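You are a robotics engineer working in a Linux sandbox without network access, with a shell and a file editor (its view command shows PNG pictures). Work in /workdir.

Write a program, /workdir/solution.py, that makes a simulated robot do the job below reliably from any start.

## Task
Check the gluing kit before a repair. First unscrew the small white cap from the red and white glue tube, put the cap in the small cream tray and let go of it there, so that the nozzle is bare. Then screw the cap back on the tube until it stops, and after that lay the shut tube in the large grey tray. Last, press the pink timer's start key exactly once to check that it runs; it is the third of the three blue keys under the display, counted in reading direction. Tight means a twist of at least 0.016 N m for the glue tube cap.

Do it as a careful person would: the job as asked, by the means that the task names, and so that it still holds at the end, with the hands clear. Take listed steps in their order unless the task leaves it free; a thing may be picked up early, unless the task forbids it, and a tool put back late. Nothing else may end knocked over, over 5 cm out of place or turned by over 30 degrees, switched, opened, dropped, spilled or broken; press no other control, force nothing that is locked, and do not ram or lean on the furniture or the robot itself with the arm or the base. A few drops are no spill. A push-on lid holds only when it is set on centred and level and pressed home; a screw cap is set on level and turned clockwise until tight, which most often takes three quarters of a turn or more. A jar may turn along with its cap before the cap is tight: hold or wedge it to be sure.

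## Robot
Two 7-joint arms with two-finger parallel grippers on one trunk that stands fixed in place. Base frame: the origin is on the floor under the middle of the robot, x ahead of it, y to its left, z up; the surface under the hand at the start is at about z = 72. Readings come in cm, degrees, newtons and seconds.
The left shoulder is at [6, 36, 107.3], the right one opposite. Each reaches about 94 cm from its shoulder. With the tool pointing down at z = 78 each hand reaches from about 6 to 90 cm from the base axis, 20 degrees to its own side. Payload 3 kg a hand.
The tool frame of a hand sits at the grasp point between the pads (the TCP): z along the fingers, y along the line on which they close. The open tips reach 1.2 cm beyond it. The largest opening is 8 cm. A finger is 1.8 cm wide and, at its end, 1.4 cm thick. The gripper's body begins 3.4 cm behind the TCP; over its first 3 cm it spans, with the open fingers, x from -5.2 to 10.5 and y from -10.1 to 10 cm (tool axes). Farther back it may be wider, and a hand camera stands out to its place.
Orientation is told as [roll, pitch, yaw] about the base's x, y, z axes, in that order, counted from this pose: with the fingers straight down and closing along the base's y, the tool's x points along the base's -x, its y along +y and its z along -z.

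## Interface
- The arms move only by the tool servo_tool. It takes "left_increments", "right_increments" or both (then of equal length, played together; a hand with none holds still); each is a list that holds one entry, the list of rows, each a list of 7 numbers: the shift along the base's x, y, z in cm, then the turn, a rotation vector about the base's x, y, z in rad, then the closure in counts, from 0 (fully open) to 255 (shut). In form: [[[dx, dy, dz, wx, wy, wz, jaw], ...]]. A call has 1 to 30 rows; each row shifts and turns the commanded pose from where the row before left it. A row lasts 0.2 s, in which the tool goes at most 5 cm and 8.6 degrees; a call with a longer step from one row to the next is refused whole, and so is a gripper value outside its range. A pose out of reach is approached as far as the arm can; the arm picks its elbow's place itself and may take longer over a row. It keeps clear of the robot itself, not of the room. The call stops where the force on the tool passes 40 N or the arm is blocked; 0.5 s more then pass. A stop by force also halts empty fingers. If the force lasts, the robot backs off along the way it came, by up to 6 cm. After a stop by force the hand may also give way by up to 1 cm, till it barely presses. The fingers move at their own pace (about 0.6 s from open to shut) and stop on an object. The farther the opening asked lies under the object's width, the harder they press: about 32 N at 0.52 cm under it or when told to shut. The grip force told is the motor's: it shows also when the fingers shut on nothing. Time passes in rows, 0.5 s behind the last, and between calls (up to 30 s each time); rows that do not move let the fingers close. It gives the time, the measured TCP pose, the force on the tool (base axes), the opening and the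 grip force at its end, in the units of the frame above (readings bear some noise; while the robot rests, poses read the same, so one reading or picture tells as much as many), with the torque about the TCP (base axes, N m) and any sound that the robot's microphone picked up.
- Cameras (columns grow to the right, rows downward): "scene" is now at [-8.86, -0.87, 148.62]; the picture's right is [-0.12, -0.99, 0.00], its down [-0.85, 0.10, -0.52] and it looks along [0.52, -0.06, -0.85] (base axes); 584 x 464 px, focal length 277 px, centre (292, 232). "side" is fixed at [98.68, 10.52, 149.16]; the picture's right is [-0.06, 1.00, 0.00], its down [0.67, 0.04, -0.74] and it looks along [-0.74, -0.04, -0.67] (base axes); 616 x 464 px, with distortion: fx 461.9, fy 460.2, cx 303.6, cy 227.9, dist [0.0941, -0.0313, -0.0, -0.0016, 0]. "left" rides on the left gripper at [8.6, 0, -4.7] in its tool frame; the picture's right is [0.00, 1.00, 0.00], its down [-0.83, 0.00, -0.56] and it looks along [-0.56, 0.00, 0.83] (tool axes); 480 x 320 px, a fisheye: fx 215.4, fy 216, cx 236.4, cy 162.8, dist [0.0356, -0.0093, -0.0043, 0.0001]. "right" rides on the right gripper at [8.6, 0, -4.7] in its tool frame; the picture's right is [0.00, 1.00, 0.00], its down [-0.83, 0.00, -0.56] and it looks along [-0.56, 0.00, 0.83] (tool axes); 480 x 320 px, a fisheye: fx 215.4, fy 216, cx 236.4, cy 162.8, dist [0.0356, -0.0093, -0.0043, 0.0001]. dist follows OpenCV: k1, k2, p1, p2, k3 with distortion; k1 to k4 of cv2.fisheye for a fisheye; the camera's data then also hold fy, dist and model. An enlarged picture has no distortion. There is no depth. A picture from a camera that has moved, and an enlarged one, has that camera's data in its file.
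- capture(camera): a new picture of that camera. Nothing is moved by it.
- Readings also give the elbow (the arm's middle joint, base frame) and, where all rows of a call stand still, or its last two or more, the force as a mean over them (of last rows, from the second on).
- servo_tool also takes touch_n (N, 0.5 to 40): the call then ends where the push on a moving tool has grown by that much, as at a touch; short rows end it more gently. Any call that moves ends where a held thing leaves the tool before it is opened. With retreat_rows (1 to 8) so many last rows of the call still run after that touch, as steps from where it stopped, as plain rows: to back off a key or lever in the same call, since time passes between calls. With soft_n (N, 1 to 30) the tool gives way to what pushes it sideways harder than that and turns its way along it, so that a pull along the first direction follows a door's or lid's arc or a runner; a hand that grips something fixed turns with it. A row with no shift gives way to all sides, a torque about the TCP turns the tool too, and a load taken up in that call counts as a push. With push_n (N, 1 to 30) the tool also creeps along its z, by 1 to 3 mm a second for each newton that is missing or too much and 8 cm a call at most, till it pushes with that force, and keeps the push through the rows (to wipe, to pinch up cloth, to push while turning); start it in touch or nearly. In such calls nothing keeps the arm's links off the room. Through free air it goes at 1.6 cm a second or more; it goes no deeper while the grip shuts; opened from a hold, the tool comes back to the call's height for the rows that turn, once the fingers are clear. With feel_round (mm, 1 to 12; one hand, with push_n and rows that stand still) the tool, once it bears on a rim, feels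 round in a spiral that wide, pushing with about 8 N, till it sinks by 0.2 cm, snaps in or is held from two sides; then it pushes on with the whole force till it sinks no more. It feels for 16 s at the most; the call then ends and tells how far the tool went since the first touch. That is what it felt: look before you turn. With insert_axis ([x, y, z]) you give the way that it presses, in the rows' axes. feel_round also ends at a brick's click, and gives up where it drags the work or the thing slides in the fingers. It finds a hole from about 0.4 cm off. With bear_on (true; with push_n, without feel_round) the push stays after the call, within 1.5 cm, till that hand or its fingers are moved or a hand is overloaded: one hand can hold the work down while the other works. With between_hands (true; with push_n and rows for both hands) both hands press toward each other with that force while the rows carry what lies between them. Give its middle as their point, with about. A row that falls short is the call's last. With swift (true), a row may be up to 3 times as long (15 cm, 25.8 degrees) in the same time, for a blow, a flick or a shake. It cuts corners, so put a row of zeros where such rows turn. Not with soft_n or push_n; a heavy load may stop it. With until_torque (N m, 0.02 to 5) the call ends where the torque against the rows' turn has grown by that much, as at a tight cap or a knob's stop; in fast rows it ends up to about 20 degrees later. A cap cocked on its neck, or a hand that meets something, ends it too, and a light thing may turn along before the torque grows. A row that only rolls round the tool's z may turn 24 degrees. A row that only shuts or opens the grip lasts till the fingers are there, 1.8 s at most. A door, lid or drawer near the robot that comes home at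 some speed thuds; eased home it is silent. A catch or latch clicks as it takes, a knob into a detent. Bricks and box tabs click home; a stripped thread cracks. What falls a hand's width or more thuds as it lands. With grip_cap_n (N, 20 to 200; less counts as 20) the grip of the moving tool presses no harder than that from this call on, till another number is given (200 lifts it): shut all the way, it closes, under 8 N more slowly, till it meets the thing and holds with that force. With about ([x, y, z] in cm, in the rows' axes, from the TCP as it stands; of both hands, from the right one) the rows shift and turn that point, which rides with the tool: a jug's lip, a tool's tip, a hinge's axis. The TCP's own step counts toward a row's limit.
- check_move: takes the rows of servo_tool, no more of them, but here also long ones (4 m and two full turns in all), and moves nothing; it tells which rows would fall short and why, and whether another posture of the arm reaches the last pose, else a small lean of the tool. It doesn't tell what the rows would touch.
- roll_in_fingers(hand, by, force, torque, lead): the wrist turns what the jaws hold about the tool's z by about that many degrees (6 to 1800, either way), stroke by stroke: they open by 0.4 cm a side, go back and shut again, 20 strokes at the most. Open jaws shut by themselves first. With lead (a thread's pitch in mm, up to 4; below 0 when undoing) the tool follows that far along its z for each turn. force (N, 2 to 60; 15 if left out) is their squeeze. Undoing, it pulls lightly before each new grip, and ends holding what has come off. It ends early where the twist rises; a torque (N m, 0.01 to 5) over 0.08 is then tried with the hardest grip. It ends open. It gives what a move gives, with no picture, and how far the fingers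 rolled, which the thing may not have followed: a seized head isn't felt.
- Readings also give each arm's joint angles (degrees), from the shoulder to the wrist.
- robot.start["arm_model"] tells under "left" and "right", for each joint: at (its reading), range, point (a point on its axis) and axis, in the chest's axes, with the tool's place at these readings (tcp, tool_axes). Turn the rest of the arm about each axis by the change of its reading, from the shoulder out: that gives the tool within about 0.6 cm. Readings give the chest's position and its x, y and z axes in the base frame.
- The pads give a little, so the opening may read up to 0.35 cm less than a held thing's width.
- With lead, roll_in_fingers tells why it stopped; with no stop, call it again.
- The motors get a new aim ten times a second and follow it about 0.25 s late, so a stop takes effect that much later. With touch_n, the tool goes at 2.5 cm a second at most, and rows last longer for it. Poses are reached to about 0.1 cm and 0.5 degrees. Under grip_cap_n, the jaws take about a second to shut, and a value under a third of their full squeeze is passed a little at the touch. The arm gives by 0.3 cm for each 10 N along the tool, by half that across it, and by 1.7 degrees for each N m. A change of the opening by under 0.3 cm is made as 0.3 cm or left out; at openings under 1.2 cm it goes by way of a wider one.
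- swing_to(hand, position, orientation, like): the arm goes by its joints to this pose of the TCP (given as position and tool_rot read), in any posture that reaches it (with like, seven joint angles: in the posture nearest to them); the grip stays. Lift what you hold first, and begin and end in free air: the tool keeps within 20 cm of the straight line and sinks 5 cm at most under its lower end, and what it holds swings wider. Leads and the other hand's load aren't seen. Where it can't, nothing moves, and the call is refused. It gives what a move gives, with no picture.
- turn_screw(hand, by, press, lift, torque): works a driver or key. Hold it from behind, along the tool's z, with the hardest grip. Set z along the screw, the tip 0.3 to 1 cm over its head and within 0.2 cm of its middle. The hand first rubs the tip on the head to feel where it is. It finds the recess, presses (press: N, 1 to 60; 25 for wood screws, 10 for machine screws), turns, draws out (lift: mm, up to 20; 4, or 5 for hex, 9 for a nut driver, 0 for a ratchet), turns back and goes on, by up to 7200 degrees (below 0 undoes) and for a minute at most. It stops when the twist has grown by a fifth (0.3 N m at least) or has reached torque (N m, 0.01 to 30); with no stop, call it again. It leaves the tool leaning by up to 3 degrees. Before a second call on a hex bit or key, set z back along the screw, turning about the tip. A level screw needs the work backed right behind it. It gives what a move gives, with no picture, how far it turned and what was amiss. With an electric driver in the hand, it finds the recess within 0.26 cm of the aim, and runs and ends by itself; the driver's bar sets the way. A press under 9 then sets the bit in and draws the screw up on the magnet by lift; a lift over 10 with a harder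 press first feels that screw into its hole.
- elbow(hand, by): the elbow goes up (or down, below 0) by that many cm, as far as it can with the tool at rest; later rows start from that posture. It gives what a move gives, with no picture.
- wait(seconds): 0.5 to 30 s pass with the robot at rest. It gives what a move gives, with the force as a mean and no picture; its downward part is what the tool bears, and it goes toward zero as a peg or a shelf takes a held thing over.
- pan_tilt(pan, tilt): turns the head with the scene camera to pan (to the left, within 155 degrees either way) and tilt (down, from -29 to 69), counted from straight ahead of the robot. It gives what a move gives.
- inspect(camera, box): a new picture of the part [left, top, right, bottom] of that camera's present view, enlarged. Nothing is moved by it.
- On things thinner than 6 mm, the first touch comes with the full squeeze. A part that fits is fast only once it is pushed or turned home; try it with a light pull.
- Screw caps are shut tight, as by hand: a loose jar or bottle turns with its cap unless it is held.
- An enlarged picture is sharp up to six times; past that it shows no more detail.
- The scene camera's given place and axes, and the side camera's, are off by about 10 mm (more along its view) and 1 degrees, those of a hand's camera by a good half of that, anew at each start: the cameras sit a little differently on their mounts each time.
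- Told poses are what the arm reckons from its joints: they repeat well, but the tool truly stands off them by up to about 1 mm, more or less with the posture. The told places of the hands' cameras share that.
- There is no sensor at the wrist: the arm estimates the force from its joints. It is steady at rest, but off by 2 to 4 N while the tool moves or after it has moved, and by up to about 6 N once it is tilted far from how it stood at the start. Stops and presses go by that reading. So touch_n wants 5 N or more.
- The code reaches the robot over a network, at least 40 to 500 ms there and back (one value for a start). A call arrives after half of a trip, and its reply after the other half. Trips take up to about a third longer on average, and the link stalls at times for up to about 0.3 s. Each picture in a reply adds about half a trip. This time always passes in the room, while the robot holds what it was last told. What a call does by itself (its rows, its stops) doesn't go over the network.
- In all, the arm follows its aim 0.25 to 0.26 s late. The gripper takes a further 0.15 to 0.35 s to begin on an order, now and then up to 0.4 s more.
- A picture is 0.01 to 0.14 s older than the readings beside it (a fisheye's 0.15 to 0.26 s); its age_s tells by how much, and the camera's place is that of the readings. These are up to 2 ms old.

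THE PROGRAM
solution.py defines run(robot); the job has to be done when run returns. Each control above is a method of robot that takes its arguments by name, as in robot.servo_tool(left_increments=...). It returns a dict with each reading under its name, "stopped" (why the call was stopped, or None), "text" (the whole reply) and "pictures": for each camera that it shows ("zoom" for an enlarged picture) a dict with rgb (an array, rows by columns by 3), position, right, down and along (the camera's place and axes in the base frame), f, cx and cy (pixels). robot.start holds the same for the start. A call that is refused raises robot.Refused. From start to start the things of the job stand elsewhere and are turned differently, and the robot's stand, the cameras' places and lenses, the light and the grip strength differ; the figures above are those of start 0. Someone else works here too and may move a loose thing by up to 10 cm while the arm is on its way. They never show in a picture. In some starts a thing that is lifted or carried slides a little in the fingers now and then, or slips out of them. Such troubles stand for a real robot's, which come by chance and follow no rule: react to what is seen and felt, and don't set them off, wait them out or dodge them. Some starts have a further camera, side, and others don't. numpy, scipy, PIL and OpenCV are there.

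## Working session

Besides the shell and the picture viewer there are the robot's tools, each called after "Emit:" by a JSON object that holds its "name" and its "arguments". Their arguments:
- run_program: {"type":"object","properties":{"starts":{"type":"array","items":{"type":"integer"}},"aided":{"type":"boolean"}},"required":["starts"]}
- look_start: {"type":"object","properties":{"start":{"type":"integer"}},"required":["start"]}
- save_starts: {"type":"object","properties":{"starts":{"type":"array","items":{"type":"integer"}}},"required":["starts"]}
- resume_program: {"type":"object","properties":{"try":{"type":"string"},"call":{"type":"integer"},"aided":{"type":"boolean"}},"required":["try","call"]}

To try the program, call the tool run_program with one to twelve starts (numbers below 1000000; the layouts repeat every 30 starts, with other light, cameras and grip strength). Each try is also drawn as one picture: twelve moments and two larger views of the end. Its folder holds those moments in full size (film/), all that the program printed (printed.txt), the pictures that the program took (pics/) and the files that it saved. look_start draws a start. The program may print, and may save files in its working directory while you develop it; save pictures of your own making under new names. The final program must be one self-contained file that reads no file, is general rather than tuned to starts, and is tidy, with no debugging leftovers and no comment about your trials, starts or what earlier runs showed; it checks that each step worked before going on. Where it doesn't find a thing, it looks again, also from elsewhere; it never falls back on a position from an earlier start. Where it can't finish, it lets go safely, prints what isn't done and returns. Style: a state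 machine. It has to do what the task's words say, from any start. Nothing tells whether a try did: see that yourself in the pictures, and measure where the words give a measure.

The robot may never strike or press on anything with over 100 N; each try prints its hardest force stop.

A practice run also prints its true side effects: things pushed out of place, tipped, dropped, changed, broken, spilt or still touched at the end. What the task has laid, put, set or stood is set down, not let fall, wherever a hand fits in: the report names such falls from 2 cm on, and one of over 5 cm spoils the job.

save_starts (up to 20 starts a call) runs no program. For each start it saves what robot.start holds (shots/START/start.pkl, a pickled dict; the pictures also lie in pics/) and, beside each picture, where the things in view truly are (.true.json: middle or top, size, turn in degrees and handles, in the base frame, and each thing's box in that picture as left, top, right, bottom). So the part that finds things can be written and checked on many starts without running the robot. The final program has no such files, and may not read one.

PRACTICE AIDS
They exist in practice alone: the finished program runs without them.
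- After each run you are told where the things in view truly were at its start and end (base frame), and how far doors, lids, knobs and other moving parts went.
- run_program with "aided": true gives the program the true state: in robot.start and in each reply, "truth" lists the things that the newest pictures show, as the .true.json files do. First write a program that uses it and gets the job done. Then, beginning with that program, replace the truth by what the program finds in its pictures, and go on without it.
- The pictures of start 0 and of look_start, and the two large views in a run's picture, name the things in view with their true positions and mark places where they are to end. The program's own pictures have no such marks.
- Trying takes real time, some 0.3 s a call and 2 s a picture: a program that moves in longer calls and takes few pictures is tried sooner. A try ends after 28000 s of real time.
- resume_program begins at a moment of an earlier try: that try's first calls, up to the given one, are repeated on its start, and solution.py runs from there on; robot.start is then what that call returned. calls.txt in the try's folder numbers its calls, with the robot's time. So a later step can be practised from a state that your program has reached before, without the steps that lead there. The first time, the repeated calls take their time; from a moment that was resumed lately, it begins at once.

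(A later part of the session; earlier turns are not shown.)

Emit:
{"name": "run_program", "arguments": {"starts": [30,33,39,56], "aided": true}}

```text
start 30: the program ran to its end; ended at 63 s after 48 calls; force stops 0; side effects: glue tube is still touched; picture: runs/013_start30/film.png
truly, at the start (base frame, cm): glue tube middle [33.0, 14.9, 72.8], turned -90.0 degrees; glue tube cap middle [26.8, 14.8, 73.3], turned -90.0 degrees; screw tray top [41.5, 5.5, 72.2], turned -173.0 degrees; scrap tray top [35.9, -28.4, 72.2], turned 84.0 degrees; timer start key middle [45.4, 35.0, 74.3], slid to -0.0 (shut 0.0, open 0.2); pink kitchen timer middle [48.0, 37.0, 74.3], turned -90.0 degrees; timer minute key middle [45.4, 39.0, 74.3], slid to -0.0 (shut 0.0, open 0.2); timer second key middle [45.4, 37.0, 74.3], slid to -0.0 (shut 0.0, open 0.2); test lamp cord middle [63.2, 41.9, 74.7]; screw tray middle [41.5, 5.5, 72.9], turned -173.0 degrees; test lamp plug middle [68.4, 33.0, 76.5], turned -86.0 degrees; soldering iron plug middle [68.8, 28.0, 76.5], turned -86.0 degrees; blue notebook cover middle [65.5, -21.4, 72.5], turned to -0.0 degrees (shut 0.0, open 180.0); blue notebook middle [65.6, -21.5, 72.2], turned -72.0 degrees; scrap tray middle [35.9, -28.4, 74.5], turned 84.0 degrees; test lamp holder middle [67.0, 60.0, 75.1], turned -90.0 degrees
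truly, at the end (base frame, cm): glue tube middle [39.6, -11.8, 86.7], turned -175.0 degrees; glue tube cap middle [44.3, 10.5, 72.5], turned -77.0 degrees; screw tray top [41.5, 5.5, 72.2], turned -173.0 degrees; scrap tray top [35.9, -28.4, 72.2], turned 84.0 degrees; timer start key middle [45.4, 35.0, 74.3], slid to -0.0 (shut 0.0, open 0.2); scrap tray middle [35.9, -28.4, 74.5], turned 84.0 degrees; screw tray middle [41.5, 5.5, 72.9], turned -173.0 degrees; blue notebook cover middle [65.5, -21.4, 72.5], turned to -0.0 degrees (shut 0.0, open 180.0); blue notebook middle [65.6, -21.5, 72.2], turned -72.0 degrees; blue mains tester middle [56.5, -37.6, 72.7], turned -87.0 degrees; timer second key middle [45.4, 37.0, 74.3], slid to -0.0 (shut 0.0, open 0.2); pink kitchen timer middle [48.0, 37.0, 74.3], turned -90.0 degrees; timer minute key middle [45.4, 39.0, 74.3], slid to -0.0 (shut 0.0, open 0.2); yellow notebook cover middle [68.9, -33.2, 72.8], turned to -0.0 degrees (shut 0.0, open 180.0); yellow notebook middle [68.9, -33.3, 72.5], turned -80.0 degrees; power strip switch middle [69.6, 16.8, 75.4], turned to -0.0 degrees (shut 0.0, open 24.0)
truly, parts that move: timer start key slides from 0 (shut) to 2 (open) mm: -0 at the start, -0 to -0 on the way, -0 at the end; timer minute key slides from 0 (shut) to 2 (open) mm: -0 at the start, -0 to -0 on the way, -0 at the end; timer second key slides from 0 (shut) to 2 (open) mm: -0 at the start, -0 to -0 on the way, -0 at the end; blue notebook cover turns from 0 (shut) to 180 (open) degrees: -0 at the start, -0 to -0 on the way, -0 at the end; power strip switch turns from 0 (shut) to 24 (open) degrees: -0 at the start, -0 to -0 on the way, -0 at the end; yellow notebook cover turns from 0 (shut) to 180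 (open) degrees: -0 at the start, -0 to -0 on the way, -0 at the end
, 88.97] F [2.5, -1.3, 4.0] M [-0.41, 0.08, 0.21] gap 2.34 q [25.0, 28.0, 9.0, 133.0, 110.0, 79.0, -164.0]
   left [39.68, 8.69, 93.19] F [-1.2, -0.5, 2.1] M [0.29, 0.03, 0.01] gap 1.12 q [4.0, -7.0, 36.0, 149.0, 7.0, 38.0, 98.0]
   right [39.81, 8.12, 89.0] F [2.6, -1.3, 2.0] M [-0.24, 0.19, 0.26] gap 2.34 q [24.0, 28.0, 9.0, 134.0, 111.0, 79.0, -164.0]
   left [39.71, 8.67, 93.19] F [-0.4, 0.4, 0.6] M [0.0, -0.1, -0.02] gap 1.13 q [23.0, -6.0, 16.0, 149.0, 3.0, 37.0, -139.0]
   right [39.79, 8.12, 89.0] F [1.8, -1.2, 2.3] M [-0.22, 0.21, 0.28] gap 2.34 q [24.0, 28.0, 9.0, 134.0, 110.0, 79.0, -164.0]
   left [39.64, 8.65, 93.33] F [-2.0, -0.9, 0.8] M [0.03, 0.0, -0.13] gap 1.12 q [6.0, -7.0, 33.0, 149.0, 7.0, 38.0, 98.0]
   right [39.8, 8.16, 89.01] F [1.3, -1.1, 3.9] M [-0.37, 0.12, 0.03] gap 2.34 q [25.0, 28.0, 9.0, 134.0, 111.0, 79.0, -164.0]
   left [39.67, 8.65, 93.38] F [-0.5, -0.1, 1.1] M [0.1, 0.04, -0.08] gap 1.13 q [25.0, -6.0, 14.0, 149.0, 2.0, 37.0, -139.0]
   right [39.79, 8.13, 89.0] F [0.3, -0.4, 2.5] M [-0.24, 0.2, 0.05] gap 2.34 q [24.0, 28.0, 9.0, 134.0, 110.0, 79.0, -164.0]
   left [39.67, 8.65, 93.56] F [-0.4, 0.3, 0.7] M [-0.06, 0.02, -0.06] gap 1.12 q [4.0, -8.0, 36.0, 149.0, 8.0, 38.0, 97.0]
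   right [39.79, 8.14, 89.0] F [0.2, 0.1, 1.5] M [-0.17, 0.23, 0.05] gap 2.34 q [24.0, 28.0, 9.0, 134.0, 111.0, 79.0, -164.0]
   right [39.79, 8.13, 89.0] F [-0.1, -0.2, 1.3] M [-0.11, 0.2, 0.06] gap 2.34 q [24.0, 28.0, 9.0, 134.0, 110.0, 79.0, -164.0]
55s/316 pulled left [39.6, 8.7, 86.7] y-175 t1 in [2.3, 0.09, 0.59] | [39.7, 8.7, 93.6] y-176 t1 in [-0.05, 0.02, 0.26]
58s/332 off left [39.6, 8.7, 86.7] y-175 t1 in [2.31, 0.1, 0.6] | [39.7, 8.7, 96.9] y130 t1 in [-0.04, 0.02, 0.2]
58s/334 off right [39.6, 8.6, 86.7] y-175 t1 in [2.31, 0.12, 0.5] | [39.7, 8.7, 96.9] y130 t1 in [-0.04, 0.02, 0.2]
  ! 59.9 servo_tool {'stopped': 'stopped in row 5 (left hand): the held thing left the tool; the commanded pose is now the measured one', 'heard': 'thud'}
60s/345 stop scene [39.6, -11.9, 86.7] y-175 t1 in [2.32, 0.1, 0.44] | [44.3, 10.5, 72.5] y-77 t97
62s/354 stop scene [39.6, -11.8, 86.7] y-175 t1 in [2.31, 0.08, 0.53] | [44.3, 10.5, 72.5] y-77 t97
62s/356 stop left [39.6, -11.8, 86.7] y-175 t1 in [2.31, 0.08, 0.53] | [44.3, 10.5, 72.5] y-77 t97
62s/358 stop right [39.6, -11.8, 86.7] y-175 t1 in [2.31, 0.08, 0.53] | [44.3, 10.5, 72.5] y-77 t97
ABORT stopped in row 5 (left hand): the held thing left the tool; the commanded pose is now the measured one

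start 33: the program ran to its end; ended at 162 s after 120 calls; force stops 0; side effects: none; picture: runs/013_start33/film.png
truly, at the start (base frame, cm): glue tube middle [48.0, 9.9, 72.8], turned -90.0 degrees; glue tube cap middle [41.8, 9.8, 73.3], turned -90.0 degrees; screw tray top [67.5, 3.9, 72.6], turned -83.0 degrees; scrap tray top [50.2, -19.2, 72.3], turned 101.0 degrees; timer start key middle [60.4, 30.0, 74.3], slid to -0.0 (shut 0.0, open 0.2); scrap tray middle [50.2, -19.2, 74.6], turned 101.0 degrees; timer second key middle [60.4, 32.0, 74.3], slid to -0.0 (shut 0.0, open 0.2); screw tray middle [67.4, 3.9, 73.2], turned -83.0 degrees; timer minute key middle [60.4, 34.0, 74.3], slid to -0.0 (shut 0.0, open 0.2); pink kitchen timer middle [63.0, 32.0, 74.3], turned -90.0 degrees; test lamp cord middle [78.2, 36.9, 74.7]; test lamp plug middle [83.4, 28.0, 76.5], turned -86.0 degrees; soldering iron plug middle [83.8, 23.0, 76.5], turned -86.0 degrees; blue notebook cover middle [80.5, -26.4, 72.5], turned to -0.0 degrees (shut 0.0, open 180.0); blue notebook middle [80.6, -26.5, 72.2], turned -72.0 degrees; blue mains tester middle [71.5, -42.6, 72.7], turned -87.0 degrees
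truly, at the end (base frame, cm): glue tube middle [50.3, -20.2, 73.2], turned -169.0 degrees; glue tube cap middle [55.6, 14.7, 72.5], turned 146.0 degrees; screw tray top [67.5, 3.9, 72.6], turned -83.0 degrees; scrap tray top [50.2, -19.2, 72.3], turned 101.0 degrees; timer start key middle [60.5, 30.0, 74.3], slid to -0.0 (shut 0.0, open 0.2); pink kitchen timer middle [63.0, 32.0, 74.3], turned -90.0 degrees; timer second key middle [60.5, 32.0, 74.3], slid to -0.0 (shut 0.0, open 0.2); timer minute key middle [60.5, 34.0, 74.3], slid to -0.0 (shut 0.0, open 0.2); scrap tray middle [50.2, -19.2, 74.6], turned 101.0 degrees; test lamp cord middle [78.2, 36.9, 74.7]; test lamp plug middle [83.4, 28.0, 76.5], turned -86.0 degrees; soldering iron plug middle [83.8, 23.0, 76.5], turned -86.0 degrees; power strip middle [84.1, 19.2, 73.6], turned -86.0 degrees; power strip switch middle [84.6, 11.8, 75.4], turned to -0.0 degrees (shut 0.0, open 24.0); screw tray middle [67.4, 3.9, 73.2], turned -83.0 degrees; test lamp holder middle [82.0, 55.0, 75.1], turned -90.0 degrees
truly, parts that move: timer start key slides from 0 (shut) to 2 (open) mm: -0 at the start, -0 to -0 on the way, -0 at the end; timer second key slides from 0 (shut) to 2 (open) mm: -0 at the start, -0 to -0 on the way, -0 at the end; timer minute key slides from 0 (shut) to 2 (open) mm: -0 at the start, -0 to -0 on the way, -0 at the end; blue notebook cover turns from 0 (shut) to 180 (open) degrees: -0 at the start, -0 to -0 on the way, -0 at the end; power strip switch turns from 0 (shut) to 24 (open) degrees: -0 at the start, -0 to -0 on the way, -0 at the end
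5] | [55.3, 9.1, 93.8] y-137 t27 in [0.97, -0.11, -0.04]
   right [54.75, 8.03, 89.01] F [3.1, 0.6, 0.3] M [-0.37, -0.04, -0.04] gap 2.32 q [2.0, 45.0, 27.0, 109.0, 91.0, 68.0, -152.0]
  ! 126.0 servo_tool {'stopped': 'stopped in row 2 (left hand): the torque grew by the amount asked; the commanded pose is now the measured one'}
  turned 2.599999999999998 dM -0.02 [-0.18, -0.28, 0.03] 1.15
  ! 127.2 servo_tool {'stopped': 'stopped in row 4 (left hand): the torque grew by the amount asked; the commanded pose is now the measured one'}
  turned 10.700000000000001 dM -0.01 [-0.12, 0.04, 0.13] 1.15
  turned 50.2 dM -0.07 [0.03, -0.08, 0.08] 1.15
130s/734 tight left [54.7, 8.3, 86.5] y-174 t7 in [2.51, -0.0, 0.28] | [54.5, 9.0, 94.1] y17 t15 in [0.23, 0.17, -0.31]
   right [54.75, 8.02, 89.01] F [3.0, 0.8, 0.4] M [-0.37, 0.01, -0.11] gap 2.32 q [2.0, 45.0, 27.0, 109.0, 91.0, 68.0, -152.0]
   right [54.75, 8.03, 89.01] F [2.8, 1.1, 0.3] M [-0.37, -0.01, -0.1] gap 2.32 q [2.0, 45.0, 27.0, 109.0, 91.0, 68.0, -152.0]
132s/745 shut left [54.7, 8.3, 86.5] y-174 t7 in [2.5, 0.01, 0.29] | [54.5, 8.5, 93.8] y22 t30 in [0.3, 0.02, 3.11]
  ! 139.9 servo_tool {'heard': 'thud'}
140s/784 grey_far right [50.5, -21.6, 91.6] y-169 t92 in [2.46, -0.0, 0.24] | [55.6, 14.7, 72.5] y146 t97
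141s/792 grey_near right [50.3, -20.2, 79.6] y-169 t92 in [2.52, -0.01, 0.2] | [55.6, 14.7, 72.5] y146 t97
  ! 144.8 servo_tool {'stopped': "stopped in row 9 (right hand): the force on the tool changed by as much as was asked; the commanded pose now lies on the row's line, as far along as the tool got"}
   right [49.88, -17.74, 73.86] F [-0.6, 1.9, -0.5] M [-0.19, -0.27, 0.14] gap 2.32 q [30.0, 30.0, -4.0, 137.0, 31.0, 13.0, -105.0]
145s/813 laid right [50.4, -20.2, 73.2] y-169 t86 in [2.56, -0.04, 0.44] | [55.6, 14.7, 72.5] y146 t97
148s/827 laid right [50.3, -20.2, 73.2] y-169 t85 | [55.6, 14.7, 72.5] y146 t97
150s/834 timer_far left [50.3, -20.2, 73.2] y-169 t85 | [55.6, 14.7, 72.5] y146 t97
153s/842 timer_near left [50.3, -20.2, 73.2] y-169 t85 | [55.6, 14.7, 72.5] y146 t97
   left [60.31, 29.86, 76.52] F [-1.3, 1.1, 0.3] M [-0.21, -0.17, 0.18] gap 0.0 q [-9.0, 33.0, 14.0, 125.0, -19.0, 23.0, -70.0]
   left [60.31, 29.89, 77.32] F [0.0, -0.2, -2.7] M [-0.1, 0.0, 0.03] gap 0.0 q [-10.0, 32.0, 14.0, 126.0, -18.0, 24.0, -70.0]
160s/863 timer_after left [50.3, -20.2, 73.2] y-169 t85 | [55.6, 14.7, 72.5] y146 t97
162s/869 timer_after left [50.3, -20.2, 73.2] y-169 t85 | [55.6, 14.7, 72.5] y146 t97

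start 39: the program ran to its end; ended at 196 s after 123 calls; force stops 0; side effects: none; picture: runs/013_start39/film.png
truly, at the start (base frame, cm): glue tube middle [48.0, 9.9, 72.8], turned -90.0 degrees; glue tube cap middle [41.8, 9.8, 73.3], turned -90.0 degrees; screw tray top [52.2, -8.9, 72.2], turned 67.0 degrees; scrap tray top [53.6, -32.6, 72.4], turned -54.0 degrees; timer start key middle [60.4, 30.0, 74.3], slid to -0.0 (shut 0.0, open 0.2); scrap tray middle [53.6, -32.6, 74.7], turned -54.0 degrees; screw tray middle [52.2, -8.9, 72.9], turned 67.0 degrees; blue mains tester middle [71.5, -42.6, 72.7], turned -87.0 degrees; timer second key middle [60.4, 32.0, 74.3], slid to -0.0 (shut 0.0, open 0.2); blue notebook cover middle [80.5, -26.4, 72.5], turned to -0.0 degrees (shut 0.0, open 180.0); blue notebook middle [80.6, -26.5, 72.2], turned -72.0 degrees; timer minute key middle [60.4, 34.0, 74.3], slid to -0.0 (shut 0.0, open 0.2); pink kitchen timer middle [63.0, 32.0, 74.3], turned -90.0 degrees; yellow notebook cover middle [83.9, -38.2, 72.8], turned to -0.0 degrees (shut 0.0, open 180.0); yellow notebook middle [83.9, -38.3, 72.5], turned -80.0 degrees
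truly, at the end (base frame, cm): glue tube middle [54.0, -33.3, 73.3], turned -144.0 degrees; glue tube cap middle [50.4, -28.3, 73.7], turned 36.0 degrees; screw tray top [52.2, -8.9, 72.2], turned 67.0 degrees; scrap tray top [53.6, -32.6, 72.4], turned -54.0 degrees; timer start key middle [60.5, 30.0, 74.3], slid to -0.0 (shut 0.0, open 0.2); pink kitchen timer middle [63.0, 32.0, 74.3], turned -90.0 degrees; timer second key middle [60.5, 32.0, 74.3], slid to -0.0 (shut 0.0, open 0.2); timer minute key middle [60.4, 34.0, 74.3], slid to -0.0 (shut 0.0, open 0.2); scrap tray middle [53.6, -32.6, 74.7], turned -54.0 degrees; test lamp cord middle [78.2, 36.9, 74.7]; test lamp plug middle [83.4, 28.0, 76.5], turned -86.0 degrees; soldering iron plug middle [83.8, 23.0, 76.5], turned -86.0 degrees; power strip middle [84.1, 19.2, 73.6], turned -86.0 degrees; blue mains tester middle [71.5, -42.6, 72.7], turned -87.0 degrees; screw tray middle [52.2, -8.9, 72.9], turned 67.0 degrees; power strip switch middle [84.6, 11.8, 75.4], turned to -0.0 degrees (shut 0.0, open 24.0)
truly, parts that move: timer start key slides from 0 (shut) to 2 (open) mm: -0 at the start, -0 to -0 on the way, -0 at the end; timer second key slides from 0 (shut) to 2 (open) mm: -0 at the start, -0 to -0 on the way, -0 at the end; blue notebook cover turns from 0 (shut) to 180 (open) degrees: -0 at the start, -0 to -0 on the way, -0 at the end; timer minute key slides from 0 (shut) to 2 (open) mm: -0 at the start, -0 to -0 on the way, -0 at the end; yellow notebook cover turns from 0 (shut) to 180 (open) degrees: -0 at the start, -0 to -0 on the way, -0 at the end; power strip switch turns from 0 (shut) to 24 (open) degrees: -0 at the start, -0 to -0 on the way, -0 at the end
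.05, -0.1, -0.14] 1.14
  ! 151.4 servo_tool {'stopped': 'stopped in row 2 (left hand): the torque grew by the amount asked; the commanded pose is now the measured one'}
  turned 3.4000000000000004 dM -0.02 [-0.11, -0.1, -0.04] 1.14
  ! 152.4 servo_tool {'stopped': 'stopped in row 2 (left hand): the torque grew by the amount asked; the commanded pose is now the measured one'}
  turned 1.0999999999999996 dM -0.03 [0.0, 0.06, -0.02] 1.14
  turned 50.0 dM -0.03 [0.13, -0.1, -0.11] 1.14
  ! 156.9 servo_tool {'stopped': 'stopped in row 2 (left hand): the torque grew by the amount asked; the commanded pose is now the measured one'}
  turned 2.5 dM -0.05 [-0.25, -0.19, -0.06] 1.14
157s/856 tight left [54.7, 8.5, 86.6] y-174 t0 in [2.43, -0.05, 0.54] | [54.7, 8.4, 92.8] y15 t0 in [-0.09, 0.03, -0.26]
   right [54.75, 7.96, 89.03] F [3.7, 3.4, 0.5] M [-0.15, 0.09, 0.13] gap 2.33 q [-9.0, 50.0, 40.0, 109.0, 84.0, 60.0, -152.0]
   right [54.76, 7.95, 89.02] F [3.8, 3.5, 0.4] M [-0.15, 0.1, 0.14] gap 2.33 q [-9.0, 50.0, 40.0, 109.0, 84.0, 60.0, -152.0]
160s/869 shut left [54.7, 8.5, 86.6] y-174 t0 in [2.42, -0.04, 0.55] | [54.7, 8.4, 92.8] y15 t0 in [-0.14, -0.05, 4.11]
169s/916 grey_far right [55.0, -34.5, 91.3] y-144 t84 in [2.4, -0.06, 0.51] | [51.3, -29.5, 91.9] y37 t84
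171s/927 grey_near right [54.1, -33.3, 79.3] y-144 t84 in [2.4, -0.04, 0.47] | [50.5, -28.3, 79.9] y37 t84
  ! 175.1 servo_tool {'stopped': "stopped in row 8 (right hand): the force on the tool changed by as much as was asked; the commanded pose now lies on the row's line, as far along as the tool got"}
   right [52.76, -31.42, 73.94] F [1.5, 0.2, 1.5] M [0.07, 0.07, 0.01] gap 2.33 q [11.0, 30.0, -3.0, 137.0, 22.0, 16.0, -140.0]
175s/949 laid right [54.2, -33.3, 73.3] y-144 t86 in [2.41, -0.06, 0.43] | [50.5, -28.3, 73.7] y36 t86
178s/967 laid right [54.0, -33.3, 73.3] y-144 t86 | [50.4, -28.3, 73.7] y36 t86
181s/979 timer_far left [54.0, -33.3, 73.3] y-144 t86 | [50.4, -28.3, 73.7] y36 t86
185s/994 timer_near left [54.0, -33.3, 73.3] y-144 t86 | [50.4, -28.3, 73.7] y36 t86
   left [60.34, 29.83, 76.43] F [-0.7, 1.0, 0.8] M [-0.08, -0.12, -0.05] gap 0.0 q [-10.0, 34.0, 14.0, 125.0, -19.0, 24.0, -70.0]
   left [60.32, 29.77, 77.24] F [0.7, 0.2, -3.4] M [-0.12, -0.1, -0.05] gap 0.0 q [-10.0, 32.0, 15.0, 126.0, -19.0, 24.0, -70.0]
193s/1022 timer_after left [54.0, -33.3, 73.3] y-144 t86 | [50.4, -28.3, 73.7] y36 t86
195s/1031 timer_after left [54.0, -33.3, 73.3] y-144 t86 | [50.4, -28.3, 73.7] y36 t86

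start 56: the program ran to its end; ended at 213 s after 126 calls; force stops 0; side effects: none; picture: runs/013_start56/film.png
truly, at the start (base frame, cm): glue tube middle [58.0, 9.9, 72.8], turned -90.0 degrees; glue tube cap middle [51.8, 9.8, 73.3], turned -90.0 degrees; screw tray top [71.1, -8.8, 72.2], turned -57.0 degrees; scrap tray top [61.8, -31.5, 72.4], turned -82.0 degrees; timer start key middle [70.4, 30.0, 74.3], slid to -0.0 (shut 0.0, open 0.2); timer second key middle [70.4, 32.0, 74.3], slid to -0.0 (shut 0.0, open 0.2); timer minute key middle [70.4, 34.0, 74.3], slid to -0.0 (shut 0.0, open 0.2); pink kitchen timer middle [73.0, 32.0, 74.3], turned -90.0 degrees; screw tray middle [71.1, -8.8, 72.9], turned -57.0 degrees; scrap tray middle [61.8, -31.5, 74.6], turned -82.0 degrees; test lamp cord middle [88.2, 36.9, 74.7]; test lamp plug middle [93.4, 28.0, 76.5], turned -86.0 degrees; soldering iron plug middle [93.8, 23.0, 76.5], turned -86.0 degrees; blue mains tester middle [81.5, -42.6, 72.7], turned -87.0 degrees; blue notebook cover middle [90.5, -26.4, 72.5], turned to -0.0 degrees (shut 0.0, open 180.0); blue notebook middle [90.6, -26.5, 72.2], turned -72.0 degrees
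truly, at the end (base frame, cm): glue tube middle [62.0, -32.5, 73.1], turned -172.0 degrees; glue tube cap middle [61.1, -26.3, 73.6], turned 6.0 degrees; screw tray top [71.1, -8.8, 72.2], turned -57.0 degrees; scrap tray top [61.5, -31.6, 72.2], turned -83.0 degrees; timer start key middle [70.5, 30.0, 74.3], slid to -0.0 (shut 0.0, open 0.2); pink kitchen timer middle [73.0, 32.0, 74.3], turned -90.0 degrees; timer second key middle [70.5, 32.0, 74.3], slid to -0.0 (shut 0.0, open 0.2); timer minute key middle [70.5, 34.0, 74.3], slid to -0.0 (shut 0.0, open 0.2); scrap tray middle [61.5, -31.6, 74.5], turned -83.0 degrees; test lamp cord middle [88.2, 36.9, 74.7]; test lamp plug middle [93.4, 28.0, 76.5], turned -86.0 degrees; soldering iron plug middle [93.8, 23.0, 76.5], turned -86.0 degrees; power strip middle [94.1, 19.2, 73.6], turned -86.0 degrees; blue mains tester middle [81.5, -42.6, 72.7], turned -87.0 degrees; screw tray middle [71.1, -8.8, 72.9], turned -57.0 degrees; power strip switch middle [94.6, 11.8, 75.4], turned to -0.0 degrees (shut 0.0, open 24.0)
truly, parts that move: timer start key slides from 0 (shut) to 2 (open) mm: -0 at the start, -0 to -0 on the way, -0 at the end; timer second key slides from 0 (shut) to 2 (open) mm: -0 at the start, -0 to -0 on the way, -0 at the end; timer minute key slides from 0 (shut) to 2 (open) mm: -0 at the start, -0 to -0 on the way, -0 at the end; blue notebook cover turns from 0 (shut) to 180 (open) degrees: -0 at the start, -0 to -0 on the way, -0 at the end; power strip switch turns from 0 (shut) to 24 (open) degrees: -0 at the start, -0 to -0 on the way, -0 at the end; yellow notebook cover turns from 0 (shut) to 180 (open) degrees: -0 at the start, -0 to -0 on the way, -0 at the end
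, -0.01] 0.75
  ! 168.8 servo_tool {'stopped': 'stopped in row 3 (left hand): the torque grew by the amount asked; the commanded pose is now the measured one'}
  turned 4.700000000000003 dM 0.22 [-0.07, -0.3, 0.03] 0.75
  ! 170.0 servo_tool {'stopped': 'stopped in row 2 (left hand): the torque grew by the amount asked; the commanded pose is now the measured one'}
  turned 1.6000000000000085 dM 0.27 [-0.06, -0.33, 0.04] 0.75
  ! 171.2 servo_tool {'stopped': 'stopped in row 2 (left hand): the torque grew by the amount asked; the commanded pose is now the measured one'}
  turned 1.5 dM 0.25 [0.16, -0.24, 0.12] 0.75
171s/968 tight left [64.8, 8.3, 86.4] y-173 t0 in [2.61, 0.05, 0.42] | [64.8, 8.3, 92.6] y-17 t0 in [0.18, -0.07, 0.96]
   right [64.92, 7.89, 89.01] F [0.5, 0.2, -0.7] M [-0.02, -0.17, 0.18] gap 2.27 q [-11.0, 64.0, 45.0, 88.0, 66.0, 58.0, -138.0]
   right [64.91, 7.88, 89.01] F [0.2, 0.1, -0.7] M [0.0, -0.19, 0.19] gap 2.27 q [-11.0, 64.0, 45.0, 88.0, 66.0, 58.0, -138.0]
174s/985 shut left [64.8, 8.3, 86.4] y-173 t0 in [2.62, 0.04, 0.42] | [64.8, 8.3, 92.6] y-17 t0 in [-0.03, 0.16, 4.05]
185s/1042 grey_far right [62.2, -34.0, 91.3] y-172 t85 in [2.67, 0.07, 0.42] | [61.4, -27.8, 91.9] y5 t85
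188s/1057 grey_near right [62.0, -32.5, 79.3] y-172 t85 in [2.62, 0.07, 0.47] | [61.2, -26.3, 79.9] y5 t85
MOVED scrap tray [61.8, -31.5, 74.6] [61.5, -31.6, 74.5] -83.0
  ! 192.0 servo_tool {'stopped': "stopped in row 8 (right hand): the force on the tool changed by as much as was asked; the commanded pose now lies on the row's line, as far along as the tool got"}
   right [61.69, -29.97, 73.82] F [0.2, 0.5, -0.8] M [0.04, 0.11, 0.26] gap 2.27 q [9.0, 38.0, -3.0, 121.0, 17.0, 22.0, -107.0]
192s/1083 laid right [62.1, -32.5, 73.2] y-172 t85 in [2.61, -0.05, 0.4] | [61.2, -26.3, 73.7] y6 t85
196s/1098 laid right [62.0, -32.5, 73.1] y-172 t85 | [61.1, -26.3, 73.6] y6 t85
198s/1105 timer_far left [62.0, -32.5, 73.1] y-172 t85 | [61.1, -26.3, 73.6] y6 t85
202s/1117 timer_near left [62.0, -32.5, 73.1] y-172 t85 | [61.1, -26.3, 73.6] y6 t85
   left [70.35, 29.8, 76.52] F [-1.3, -0.2, -1.7] M [0.12, -0.14, 0.09] gap 0.0 q [-11.0, 45.0, 17.0, 102.0, -20.0, 36.0, -72.0]
   left [70.37, 29.85, 77.29] F [-0.2, 2.0, -1.9] M [-0.22, -0.26, -0.05] gap 0.0 q [-11.0, 44.0, 17.0, 103.0, -20.0, 36.0, -72.0]
210s/1147 timer_after left [62.0, -32.5, 73.1] y-172 t85 | [61.1, -26.3, 73.6] y6 t85
213s/1154 timer_after left [62.0, -32.5, 73.1] y-172 t85 | [61.1, -26.3, 73.6] y6 t85
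```

```bash
cd /workdir; f(){ sed -e 's/stopped in row//; s/; the commanded.*//' $1 | cut -c1-175; }; f runs/013_start33/printed.txt | grep -vE "^   (left|right)" | head -40; echo; f runs/013_start33/printed.txt | sed -n '/tray_near/,/released/p'; f runs/013_start33/printed.txt | sed -n '/over_neck/,/screwing/p'
```

```text
2s/7 survey scene [48.0, 9.9, 72.8] y-90 t85 | [41.8, 9.8, 73.3] y-90 t85
2s/8 fingers left [48.0, 9.9, 72.8] y-90 t85 | [41.8, 9.8, 73.3] y-90 t85
2s/9 fingers right [48.0, 9.9, 72.8] y-90 t85 | [41.8, 9.8, 73.3] y-90 t85
8s/22 tube_far right [48.0, 9.9, 72.8] y-90 t85 | [41.8, 9.8, 73.3] y-90 t85
9s/25 tube_near right [48.0, 9.9, 72.8] y-90 t85 | [41.8, 9.8, 73.3] y-90 t85
9s/26 fingers right [48.0, 9.9, 72.8] y-90 t85 | [41.8, 9.8, 73.3] y-90 t85
12s/37 tube_gripped right [48.0, 9.9, 72.8] y-90 t85 in [2.26, -0.03, 0.49] | [41.8, 9.8, 73.3] y-90 t85
14s/46 tube_lifted right [47.9, 10.0, 76.8] y-90 t85 in [2.24, -0.05, 0.5] | [41.7, 9.9, 77.3] y-90 t85
19s/76 tube_held right [54.7, 8.5, 86.7] y-175 t2 in [2.37, -0.02, 0.54] | [54.7, 8.3, 92.9] y-175 t2
21s/94 capped left [54.7, 8.6, 86.7] y-175 t2 in [2.3, -0.01, 0.6] | [54.7, 8.3, 92.8] y-175 t2 in [-0.07, -0.04, 4.11]
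22s/104 capped left [54.7, 8.5, 86.7] y-175 t2 in [2.33, -0.02, 0.5] | [54.7, 8.3, 92.9] y-175 t2 in [-0.04, -0.01, 4.04]
24s/115 capped left [54.7, 8.5, 86.7] y-175 t2 in [2.33, -0.01, 0.5] | [54.7, 8.3, 92.9] y-175 t2 in [0.02, 0.05, 4.03]
25s/127 capped left [54.7, 8.5, 86.7] y-175 t2 in [2.33, -0.02, 0.49] | [54.7, 8.3, 92.9] y-175 t2 in [0.03, -0.0, 4.04]
27s/139 around_cap left [54.7, 8.5, 86.7] y-175 t2 in [2.33, -0.01, 0.5] | [54.7, 8.3, 92.9] y-175 t2 in [0.01, 0.0, 0.09]
53s/312 pulled left [54.7, 8.5, 86.7] y-175 t1 in [2.37, -0.02, 0.48] | [54.7, 8.5, 93.7] y-176 t1 in [-0.17, 0.05, 0.24]
56s/326 off left [54.7, 8.5, 86.7] y-175 t1 in [2.37, -0.02, 0.48] | [54.8, 8.4, 97.0] y130 t1 in [-0.1, 0.08, 0.2]
56s/328 off right [54.7, 8.5, 86.7] y-175 t1 in [2.37, -0.02, 0.48] | [54.8, 8.4, 97.0] y130 t1 in [-0.1, 0.08, 0.2]
60s/351 tray_far left [54.7, -13.5, 86.7] y-175 t1 in [2.34, -0.04, 0.56] | [69.5, 4.0, 83.8] y120 t1 in [-0.15, 0.12, 0.26]
60s/353 cap_in_hand left [54.7, -13.5, 86.7] y-175 t1 in [2.34, -0.04, 0.56] | [69.5, 4.0, 83.8] y120 t1 in [-0.15, 0.12, 0.26]
62s/362 tray_near left [54.7, -13.5, 86.7] y-175 t1 in [2.35, -0.06, 0.55] | [67.6, 4.0, 75.2] y120 t1 in [-0.19, 0.08, 0.33]
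68s/401 released left [54.7, -13.5, 86.7] y-175 t1 in [2.35, -0.06, 0.55] | [67.5, 4.1, 74.2] y120 t3 in [-0.07, 0.2, 0.35]
70s/413 standing left [54.7, -13.5, 86.7] y-175 t1 in [2.35, -0.06, 0.54] | [67.5, 4.1, 74.2] y120 t3
71s/422 standing left [54.7, -13.5, 86.7] y-175 t1 in [2.35, -0.05, 0.54] | [67.5, 4.1, 74.2] y120 t3
76s/446 regripped left [54.7, -13.5, 86.7] y-175 t1 in [2.35, -0.06, 0.55] | [67.5, 4.2, 74.2] y120 t2 in [0.02, 0.06, 0.24]
77s/453 cap_lifted left [54.7, -13.5, 86.7] y-175 t1 in [2.34, -0.05, 0.55] | [67.5, 4.2, 78.1] y120 t2 in [0.0, 0.11, 0.14]
82s/485 nozzle left [54.7, 8.5, 86.7] y-175 t1 in [2.32, -0.03, 0.49] | [54.7, 8.3, 96.9] y175 t2 in [0.02, -0.05, 0.32]
82s/487 ring right [54.7, 8.5, 86.7] y-175 t1 in [2.32, -0.03, 0.49] | [54.7, 8.3, 96.9] y175 t2 in [0.02, -0.05, 0.32]
84s/500 nozzle left [54.6, 8.6, 86.7] y-175 t1 in [2.32, 0.05, 0.6] | [54.7, 8.5, 96.9] y40 t2 in [0.18, 0.07, 0.33]
84s/501 ring right [54.6, 8.6, 86.7] y-175 t1 in [2.32, 0.05, 0.6] | [54.7, 8.5, 96.9] y40 t2 in [0.18, 0.07, 0.33]
86s/509 nozzle left [54.6, 8.6, 86.7] y-175 t1 in [2.32, 0.05, 0.6] | [54.6, 8.4, 96.9] y129 t2 in [0.07, 0.07, 0.32]
86s/510 ring right [54.6, 8.6, 86.7] y-175 t1 in [2.32, 0.05, 0.6] | [54.6, 8.4, 96.9] y129 t2 in [0.07, 0.07, 0.32]
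88s/521 over_neck left [54.6, 8.5, 86.6] y-175 t1 in [2.34, 0.05, 0.52] | [54.7, 8.6, 94.2] y130 t2 in [0.0, 0.1, 0.3]
  dF -9.1
  ! 107.0 servo_tool {'the left tool went since the first touch': [-0.14, 0.15, -0.09]}
  feel 16.700000000000003 -80.0]
the left tool went since the first touch: [-0.14, 0.15, -0.09]
chest position: [-0.01, -0.0, 107.34]
chest axes: [[1.0, 0.0, 0.0], [0.0, 1.0, 0.0], [0.0, 0.0, 1.0]]
head pan, tilt: [-3.1, 59.5]
107s/615 felt left [54.6, 8.6, 86.5] y-174 t3 in [2.45, 0.03, 0.54] | [54.7, 8.7, 94.0] y130 t3 in [-0.05, 0.1, 0.34]

62s/362 tray_near left [54.7, -13.5, 86.7] y-175 t1 in [2.35, -0.06, 0.55] | [67.6, 4.0, 75.2] y120 t1 in [-0.19, 0.08, 0.33]
   left [67.44, 3.9, 74.84] F [-0.9, 0.9, -0.7] M [-0.19, -0.12, 0.09] gap 1.12 q [18.0, 53.0, 10.0, 89.0, -13.0, 40.0, 35.0]
   left [67.44, 3.92, 74.63] F [-0.5, -0.2, -1.4] M [-0.02, -0.19, 0.13] gap 1.12 q [19.0, 53.0, 10.0, 89.0, -13.0, 40.0, 35.0]
   left [67.42, 3.91, 74.55] F [-0.9, -0.8, 0.2] M [0.01, -0.18, 0.15] gap 1.12 q [19.0, 53.0, 10.0, 89.0, -13.0, 40.0, 35.0]
   left [67.44, 3.9, 74.55] F [-2.2, -0.1, 3.5] M [0.01, -0.17, 0.15] gap 1.12 q [19.0, 53.0, 10.0, 89.0, -13.0, 40.0, 35.0]
68s/401 released left [54.7, -13.5, 86.7] y-175 t1 in [2.35, -0.06, 0.55] | [67.5, 4.1, 74.2] y120 t3 in [-0.07, 0.2, 0.35]
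88s/521 over_neck left [54.6, 8.5, 86.6] y-175 t1 in [2.34, 0.05, 0.52] | [54.7, 8.6, 94.2] y130 t2 in [0.0, 0.1, 0.3]
  dF -9.1
   left [54.8, 8.44, 94.35] F [-1.8, -0.7, 12.8] M [-0.17, -0.02, 0.13] gap 1.12 q [18.0, 12.0, 12.0, 124.0, -3.0, 44.0, 42.0]
  ! 107.0 servo_tool {'the left tool went since the first touch': [-0.14, 0.15, -0.09]}
  feel 16.700000000000003 -80.0]
the left tool went since the first touch: [-0.14, 0.15, -0.09]
chest position: [-0.01, -0.0, 107.34]
chest axes: [[1.0, 0.0, 0.0], [0.0, 1.0, 0.0], [0.0, 0.0, 1.0]]
head pan, tilt: [-3.1, 59.5]
   left [54.67, 8.59, 94.34] F [0.7, -3.4, 5.6] M [-0.06, -0.14, 0.11] gap 1.12 q [18.0, 11.0, 11.0, 125.0, -3.0, 44.0, 42.0]
   right [54.72, 8.07, 88.95] F [3.2, 3.7, -6.8] M [-0.15, -0.15, 0.24] gap 2.32 q [2.0, 45.0, 27.0, 109.0, 91.0, 68.0, -152.0]
107s/615 felt left [54.6, 8.6, 86.5] y-174 t3 in [2.45, 0.03, 0.54] | [54.7, 8.7, 94.0] y130 t3 in [-0.05, 0.1, 0.34]
   left [54.74, 8.66, 94.29] F [-1.2, -2.3, 9.0] M [-0.02, -0.27, 0.04] gap 1.12 q [-4.0, 13.0, 34.0, 125.0, -10.0, 43.0, -163.0]
   right [54.75, 8.03, 88.9] F [3.2, 1.8, -9.0] M [-0.28, 0.15, -0.05] gap 2.32 q [2.0, 45.0, 27.0, 108.0, 91.0, 68.0, -152.0]
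111s/635 screwing left [54.7, 8.5, 86.4] y-174 t1 in [2.5, -0.03, 0.47] | [54.9, 8.7, 94.0] y-80 t1 in [0.13, -0.09, 0.29]
```

```bash
cd /workdir; f(){ sed -e 's/stopped in row//; s/; the commanded.*//' $1 | cut -c1-190; }; for s in 39 56; do echo == $s; f runs/013_start$s/printed.txt | grep -E "tube_lifted|tube_held|around_cap|pulled| off left|cap_in_hand|released|regripped|cap_lifted|MOVED"; f runs/013_start$s/printed.txt | sed -n '/over_neck/,/tight left/p' | grep -v "torque grew" | cut -c1-150; done
```

```text
== 39
15s/49 tube_lifted right [47.9, 10.0, 76.8] y-91 t85 in [2.25, -0.06, 0.48] | [41.8, 10.0, 77.3] y-91 t85
20s/80 tube_held right [54.7, 8.5, 86.8] y-175 t0 in [2.28, 0.07, 0.49] | [54.7, 8.5, 93.0] y-175 t0
30s/148 around_cap left [54.7, 8.5, 86.7] y-175 t0 in [2.31, -0.02, 0.48] | [54.7, 8.5, 92.9] y-175 t0 in [0.03, -0.06, 0.12]
60s/339 pulled left [54.7, 8.5, 86.8] y-175 t1 in [2.26, 0.01, 0.47] | [54.7, 8.5, 93.8] y-176 t1 in [0.0, 0.02, 0.13]
64s/358 off left [54.7, 8.5, 86.8] y-175 t1 in [2.26, 0.01, 0.48] | [54.7, 8.5, 97.0] y130 t1 in [-0.04, 0.04, 0.2]
69s/399 cap_in_hand left [54.6, -26.3, 86.8] y-175 t1 in [2.24, 0.04, 0.56] | [54.2, -8.9, 84.0] y120 t1 in [-0.02, 0.01, 0.12]
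79s/457 released left [54.7, -26.3, 86.8] y-175 t1 in [2.22, -0.04, 0.53] | [52.2, -8.9, 73.9] y120 t0 in [-0.04, 0.04, 0.16]
89s/507 regripped left [54.7, -26.3, 86.8] y-175 t1 in [2.21, -0.05, 0.54] | [52.1, -8.9, 73.9] y120 t0 in [0.03, 0.03, 0.22]
91s/514 cap_lifted left [54.7, -26.3, 86.8] y-175 t1 in [2.21, -0.05, 0.54] | [52.2, -8.9, 77.8] y120 t0 in [-0.1, -0.02, 0.24]
106s/596 over_neck left [54.6, 8.5, 86.8] y-175 t1 in [2.24, 0.06, 0.5] | [54.6, 8.6, 94.1] y130 t1 in [0.01, 0.06, 0.21]
  dF -3.9
   left [54.65, 8.55, 93.8] F [-2.0, 0.2, 5.0] M [-0.1, -0.22, -0.18] gap 1.12 q [18.0, 12.0, 12.0, 124.0, -4.0, 44.0, 42.0]
  ! 126.1 servo_tool {'the left tool went since the first touch': [-0.02, -0.2, -0.6]}
  feel 17.299999999999997 , -80.0]
the left tool went since the first touch: [-0.02, -0.2, -0.6]
chest position: [-0.02, -0.0, 107.3]
chest axes: [[1.0, 0.0, 0.0], [0.0, 1.0, 0.0], [0.0, 0.0, 1.0]]
head pan, tilt: [-6.7, 58.5]
   left [54.63, 8.36, 93.15] F [-1.4, -0.3, 6.0] M [-0.21, -0.14, -0.06] gap 1.12 q [18.0, 13.0, 11.0, 124.0, -4.0, 43.0, 42.0]
   right [54.79, 8.02, 88.92] F [4.6, 4.6, -4.5] M [-0.43, 0.0, 0.26] gap 2.33 q [-9.0, 50.0, 40.0, 109.0, 84.0, 60.0, -152.0]
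126s/703 felt left [54.7, 8.6, 86.5] y-174 t2 in [2.42, -0.02, 0.59] | [54.6, 8.4, 93.0] y130 t2 in [0.02, 0.04, 0.15]
   left [54.62, 8.41, 93.01] F [-1.0, 0.9, 6.3] M [-0.07, -0.17, 0.07] gap 1.11 q [-7.0, 16.0, 37.0, 124.0, -14.0, 44.0, -161.0]
   right [54.76, 7.99, 88.91] F [3.1, 2.7, -5.3] M [-0.36, 0.01, 0.11] gap 2.33 q [-9.0, 50.0, 40.0, 109.0, 84.0, 60.0, -152.0]
131s/733 screwing left [54.7, 8.5, 86.5] y-174 t1 in [2.41, -0.03, 0.51] | [54.6, 8.4, 92.9] y-80 t1 in [-0.02, 0.02, 0.11]
   right [54.64, 8.02, 89.03] F [-0.5, 1.0, -0.5] M [-0.03, 0.02, 0.16] gap 2.34 q [-9.0, 50.0, 40.0, 109.0, 84.0, 60.0, -152.0]
141s/785 screwing left [54.5, 8.5, 86.6] y-174 t1 in [2.43, 0.05, 0.5] | [54.5, 8.5, 92.9] y79 t0 in [-0.1, -0.06, -0.31]
   right [54.76, 8.02, 89.02] F [3.9, 3.7, -0.4] M [-0.1, 0.08, 0.18] gap 2.33 q [-9.0, 50.0, 40.0, 109.0, 84.0, 60.0, -152.0]
  turned 2.299999999999997 dM 0.01 [-0.12, -0.16, 0.02] 1.14
  turned 4.800000000000001 dM -0.03 [0.05, -0.1, -0.14] 1.14
  turned 3.4000000000000004 dM -0.02 [-0.11, -0.1, -0.04] 1.14
  turned 1.0999999999999996 dM -0.03 [0.0, 0.06, -0.02] 1.14
  turned 50.0 dM -0.03 [0.13, -0.1, -0.11] 1.14
  turned 2.5 dM -0.05 [-0.25, -0.19, -0.06] 1.14
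157s/856 tight left [54.7, 8.5, 86.6] y-174 t0 in [2.43, -0.05, 0.54] | [54.7, 8.4, 92.8] y15 t0 in [-0.09, 0.03, -0.26]
== 56
18s/55 tube_lifted right [58.0, 9.9, 76.8] y-90 t85 in [2.24, -0.02, 0.46] | [51.8, 9.9, 77.3] y-90 t85
24s/96 tube_held right [64.7, 8.6, 86.5] y-174 t3 in [2.52, 0.03, 0.5] | [64.7, 8.3, 92.6] y-174 t3
35s/174 around_cap left [64.7, 8.6, 86.4] y-174 t3 in [2.58, 0.02, 0.5] | [64.7, 8.3, 92.6] y-174 t3 in [0.03, 0.04, 0.07]
65s/361 pulled left [64.7, 8.6, 86.5] y-174 t3 in [2.55, -0.01, 0.55] | [64.6, 8.3, 93.3] y-176 t2 in [0.13, 0.05, 0.18]
68s/384 off left [64.7, 8.6, 86.4] y-174 t3 in [2.58, 0.01, 0.49] | [64.6, 8.3, 96.6] y130 t2 in [0.11, -0.04, 0.28]
75s/432 cap_in_hand left [64.7, -26.2, 86.4] y-174 t3 in [2.57, -0.0, 0.49] | [73.0, -8.7, 83.9] y120 t2 in [0.1, -0.01, 0.24]
84s/480 released left [64.7, -26.2, 86.4] y-174 t3 in [2.57, -0.0, 0.48] | [71.0, -8.9, 73.9] y120 t0 in [0.07, -0.14, 0.25]
95s/530 regripped left [64.7, -26.2, 86.4] y-174 t3 in [2.57, -0.0, 0.48] | [71.0, -8.9, 73.9] y120 t0 in [-0.01, -0.04, 0.3]
96s/541 cap_lifted left [64.7, -26.2, 86.4] y-174 t3 in [2.58, -0.0, 0.47] | [71.0, -8.9, 77.8] y120 t0 in [0.01, -0.04, 0.29]
MOVED scrap tray [61.8, -31.5, 74.6] [61.5, -31.6, 74.5] -83.0
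114s/624 over_neck left [64.8, 8.3, 86.4] y-174 t3 in [2.53, 0.03, 0.48] | [64.8, 8.3, 94.0] y130 t0 in [0.02, -0.05, 0.28]
  dF -8.0
   left [64.88, 8.28, 94.13] F [0.1, 0.5, 10.3] M [-0.02, 0.01, 0.12] gap 1.1 q [14.0, 26.0, 12.0, 103.0, -7.0, 51.0, 39.0]
  ! 133.9 servo_tool {'the left tool went since the first touch': [0.16, -0.13, -0.06]}
  feel 17.10000000000001 -90.0]
the left tool went since the first touch: [0.16, -0.13, -0.06]
chest position: [-0.02, 0.01, 107.31]
chest axes: [[1.0, 0.0, 0.0], [0.0, 1.0, 0.0], [0.0, 0.0, 1.0]]
head pan, tilt: [-6.8, 56.0]
   left [65.03, 8.17, 94.16] F [-2.1, 0.0, 4.3] M [0.01, -0.12, 0.05] gap 1.1 q [15.0, 26.0, 12.0, 103.0, -7.0, 52.0, 40.0]
   right [64.95, 7.84, 88.91] F [1.6, -0.3, -8.8] M [0.34, 0.02, -0.01] gap 2.27 q [-11.0, 64.0, 45.0, 88.0, 66.0, 58.0, -137.0]
134s/729 felt left [64.8, 8.5, 86.3] y-173 t6 in [2.61, 0.03, 0.68] | [65.0, 8.1, 93.8] y130 t1 in [0.04, -0.06, 0.36]
   left [65.02, 8.24, 93.69] F [-0.7, -1.4, -0.1] M [0.05, -0.14, 0.01] gap 1.1 q [-14.0, 35.0, 46.0, 102.0, -30.0, 55.0, -157.0]
   right [64.93, 7.9, 89.0] F [0.7, 1.2, -1.1] M [0.1, -0.11, 0.1] gap 2.27 q [-11.0, 64.0, 45.0, 88.0, 66.0, 58.0, -137.0]
139s/763 screwing left [64.8, 8.4, 86.4] y-174 t3 in [2.6, 0.04, 0.52] | [65.0, 8.2, 93.4] y-80 t1 in [-0.01, 0.04, 0.29]
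   right [65.12, 7.77, 88.98] F [5.4, 1.0, -1.6] M [-0.03, 0.01, -0.07] gap 2.3 q [-11.0, 64.0, 45.0, 87.0, 66.0, 58.0, -137.0]
149s/825 screwing left [65.0, 8.2, 86.3] y-174 t0 in [2.68, 0.03, 0.45] | [65.1, 8.2, 92.7] y79 t1 in [0.21, 0.07, 0.88]
   right [64.92, 7.87, 89.01] F [-1.2, -0.1, -2.5] M [0.14, -0.14, -0.07] gap 2.27 q [-11.0, 64.0, 45.0, 88.0, 66.0, 58.0, -138.0]
  turned 7.9 dM 0.04 [0.05, -0.13, -0.05] 0.75
  turned 3.200000000000001 dM 0.01 [-0.1, -0.24, -0.09] 0.75
  turned 1.8999999999999995 dM 0.02 [-0.23, -0.18, 0.1] 0.75
  turned 1.3999999999999995 dM 0.01 [-0.15, -0.26, -0.03] 0.75
  turned 16.0 dM 0.01 [0.04, 0.05, 0.22] 0.75
  turned 50.199999999999996 dM 0.16 [0.03, -0.14, 0.06] 0.75
  turned 8.299999999999997 dM 0.23 [-0.02, -0.04, -0.01] 0.75
  turned 4.700000000000003 dM 0.22 [-0.07, -0.3, 0.03] 0.75
  turned 1.6000000000000085 dM 0.27 [-0.06, -0.33, 0.04] 0.75
  turned 1.5 dM 0.25 [0.16, -0.24, 0.12] 0.75
171s/968 tight left [64.8, 8.3, 86.4] y-173 t0 in [2.61, 0.05, 0.42] | [64.8, 8.3, 92.6] y-17 t0 in [0.18, -0.07, 0.96]
```

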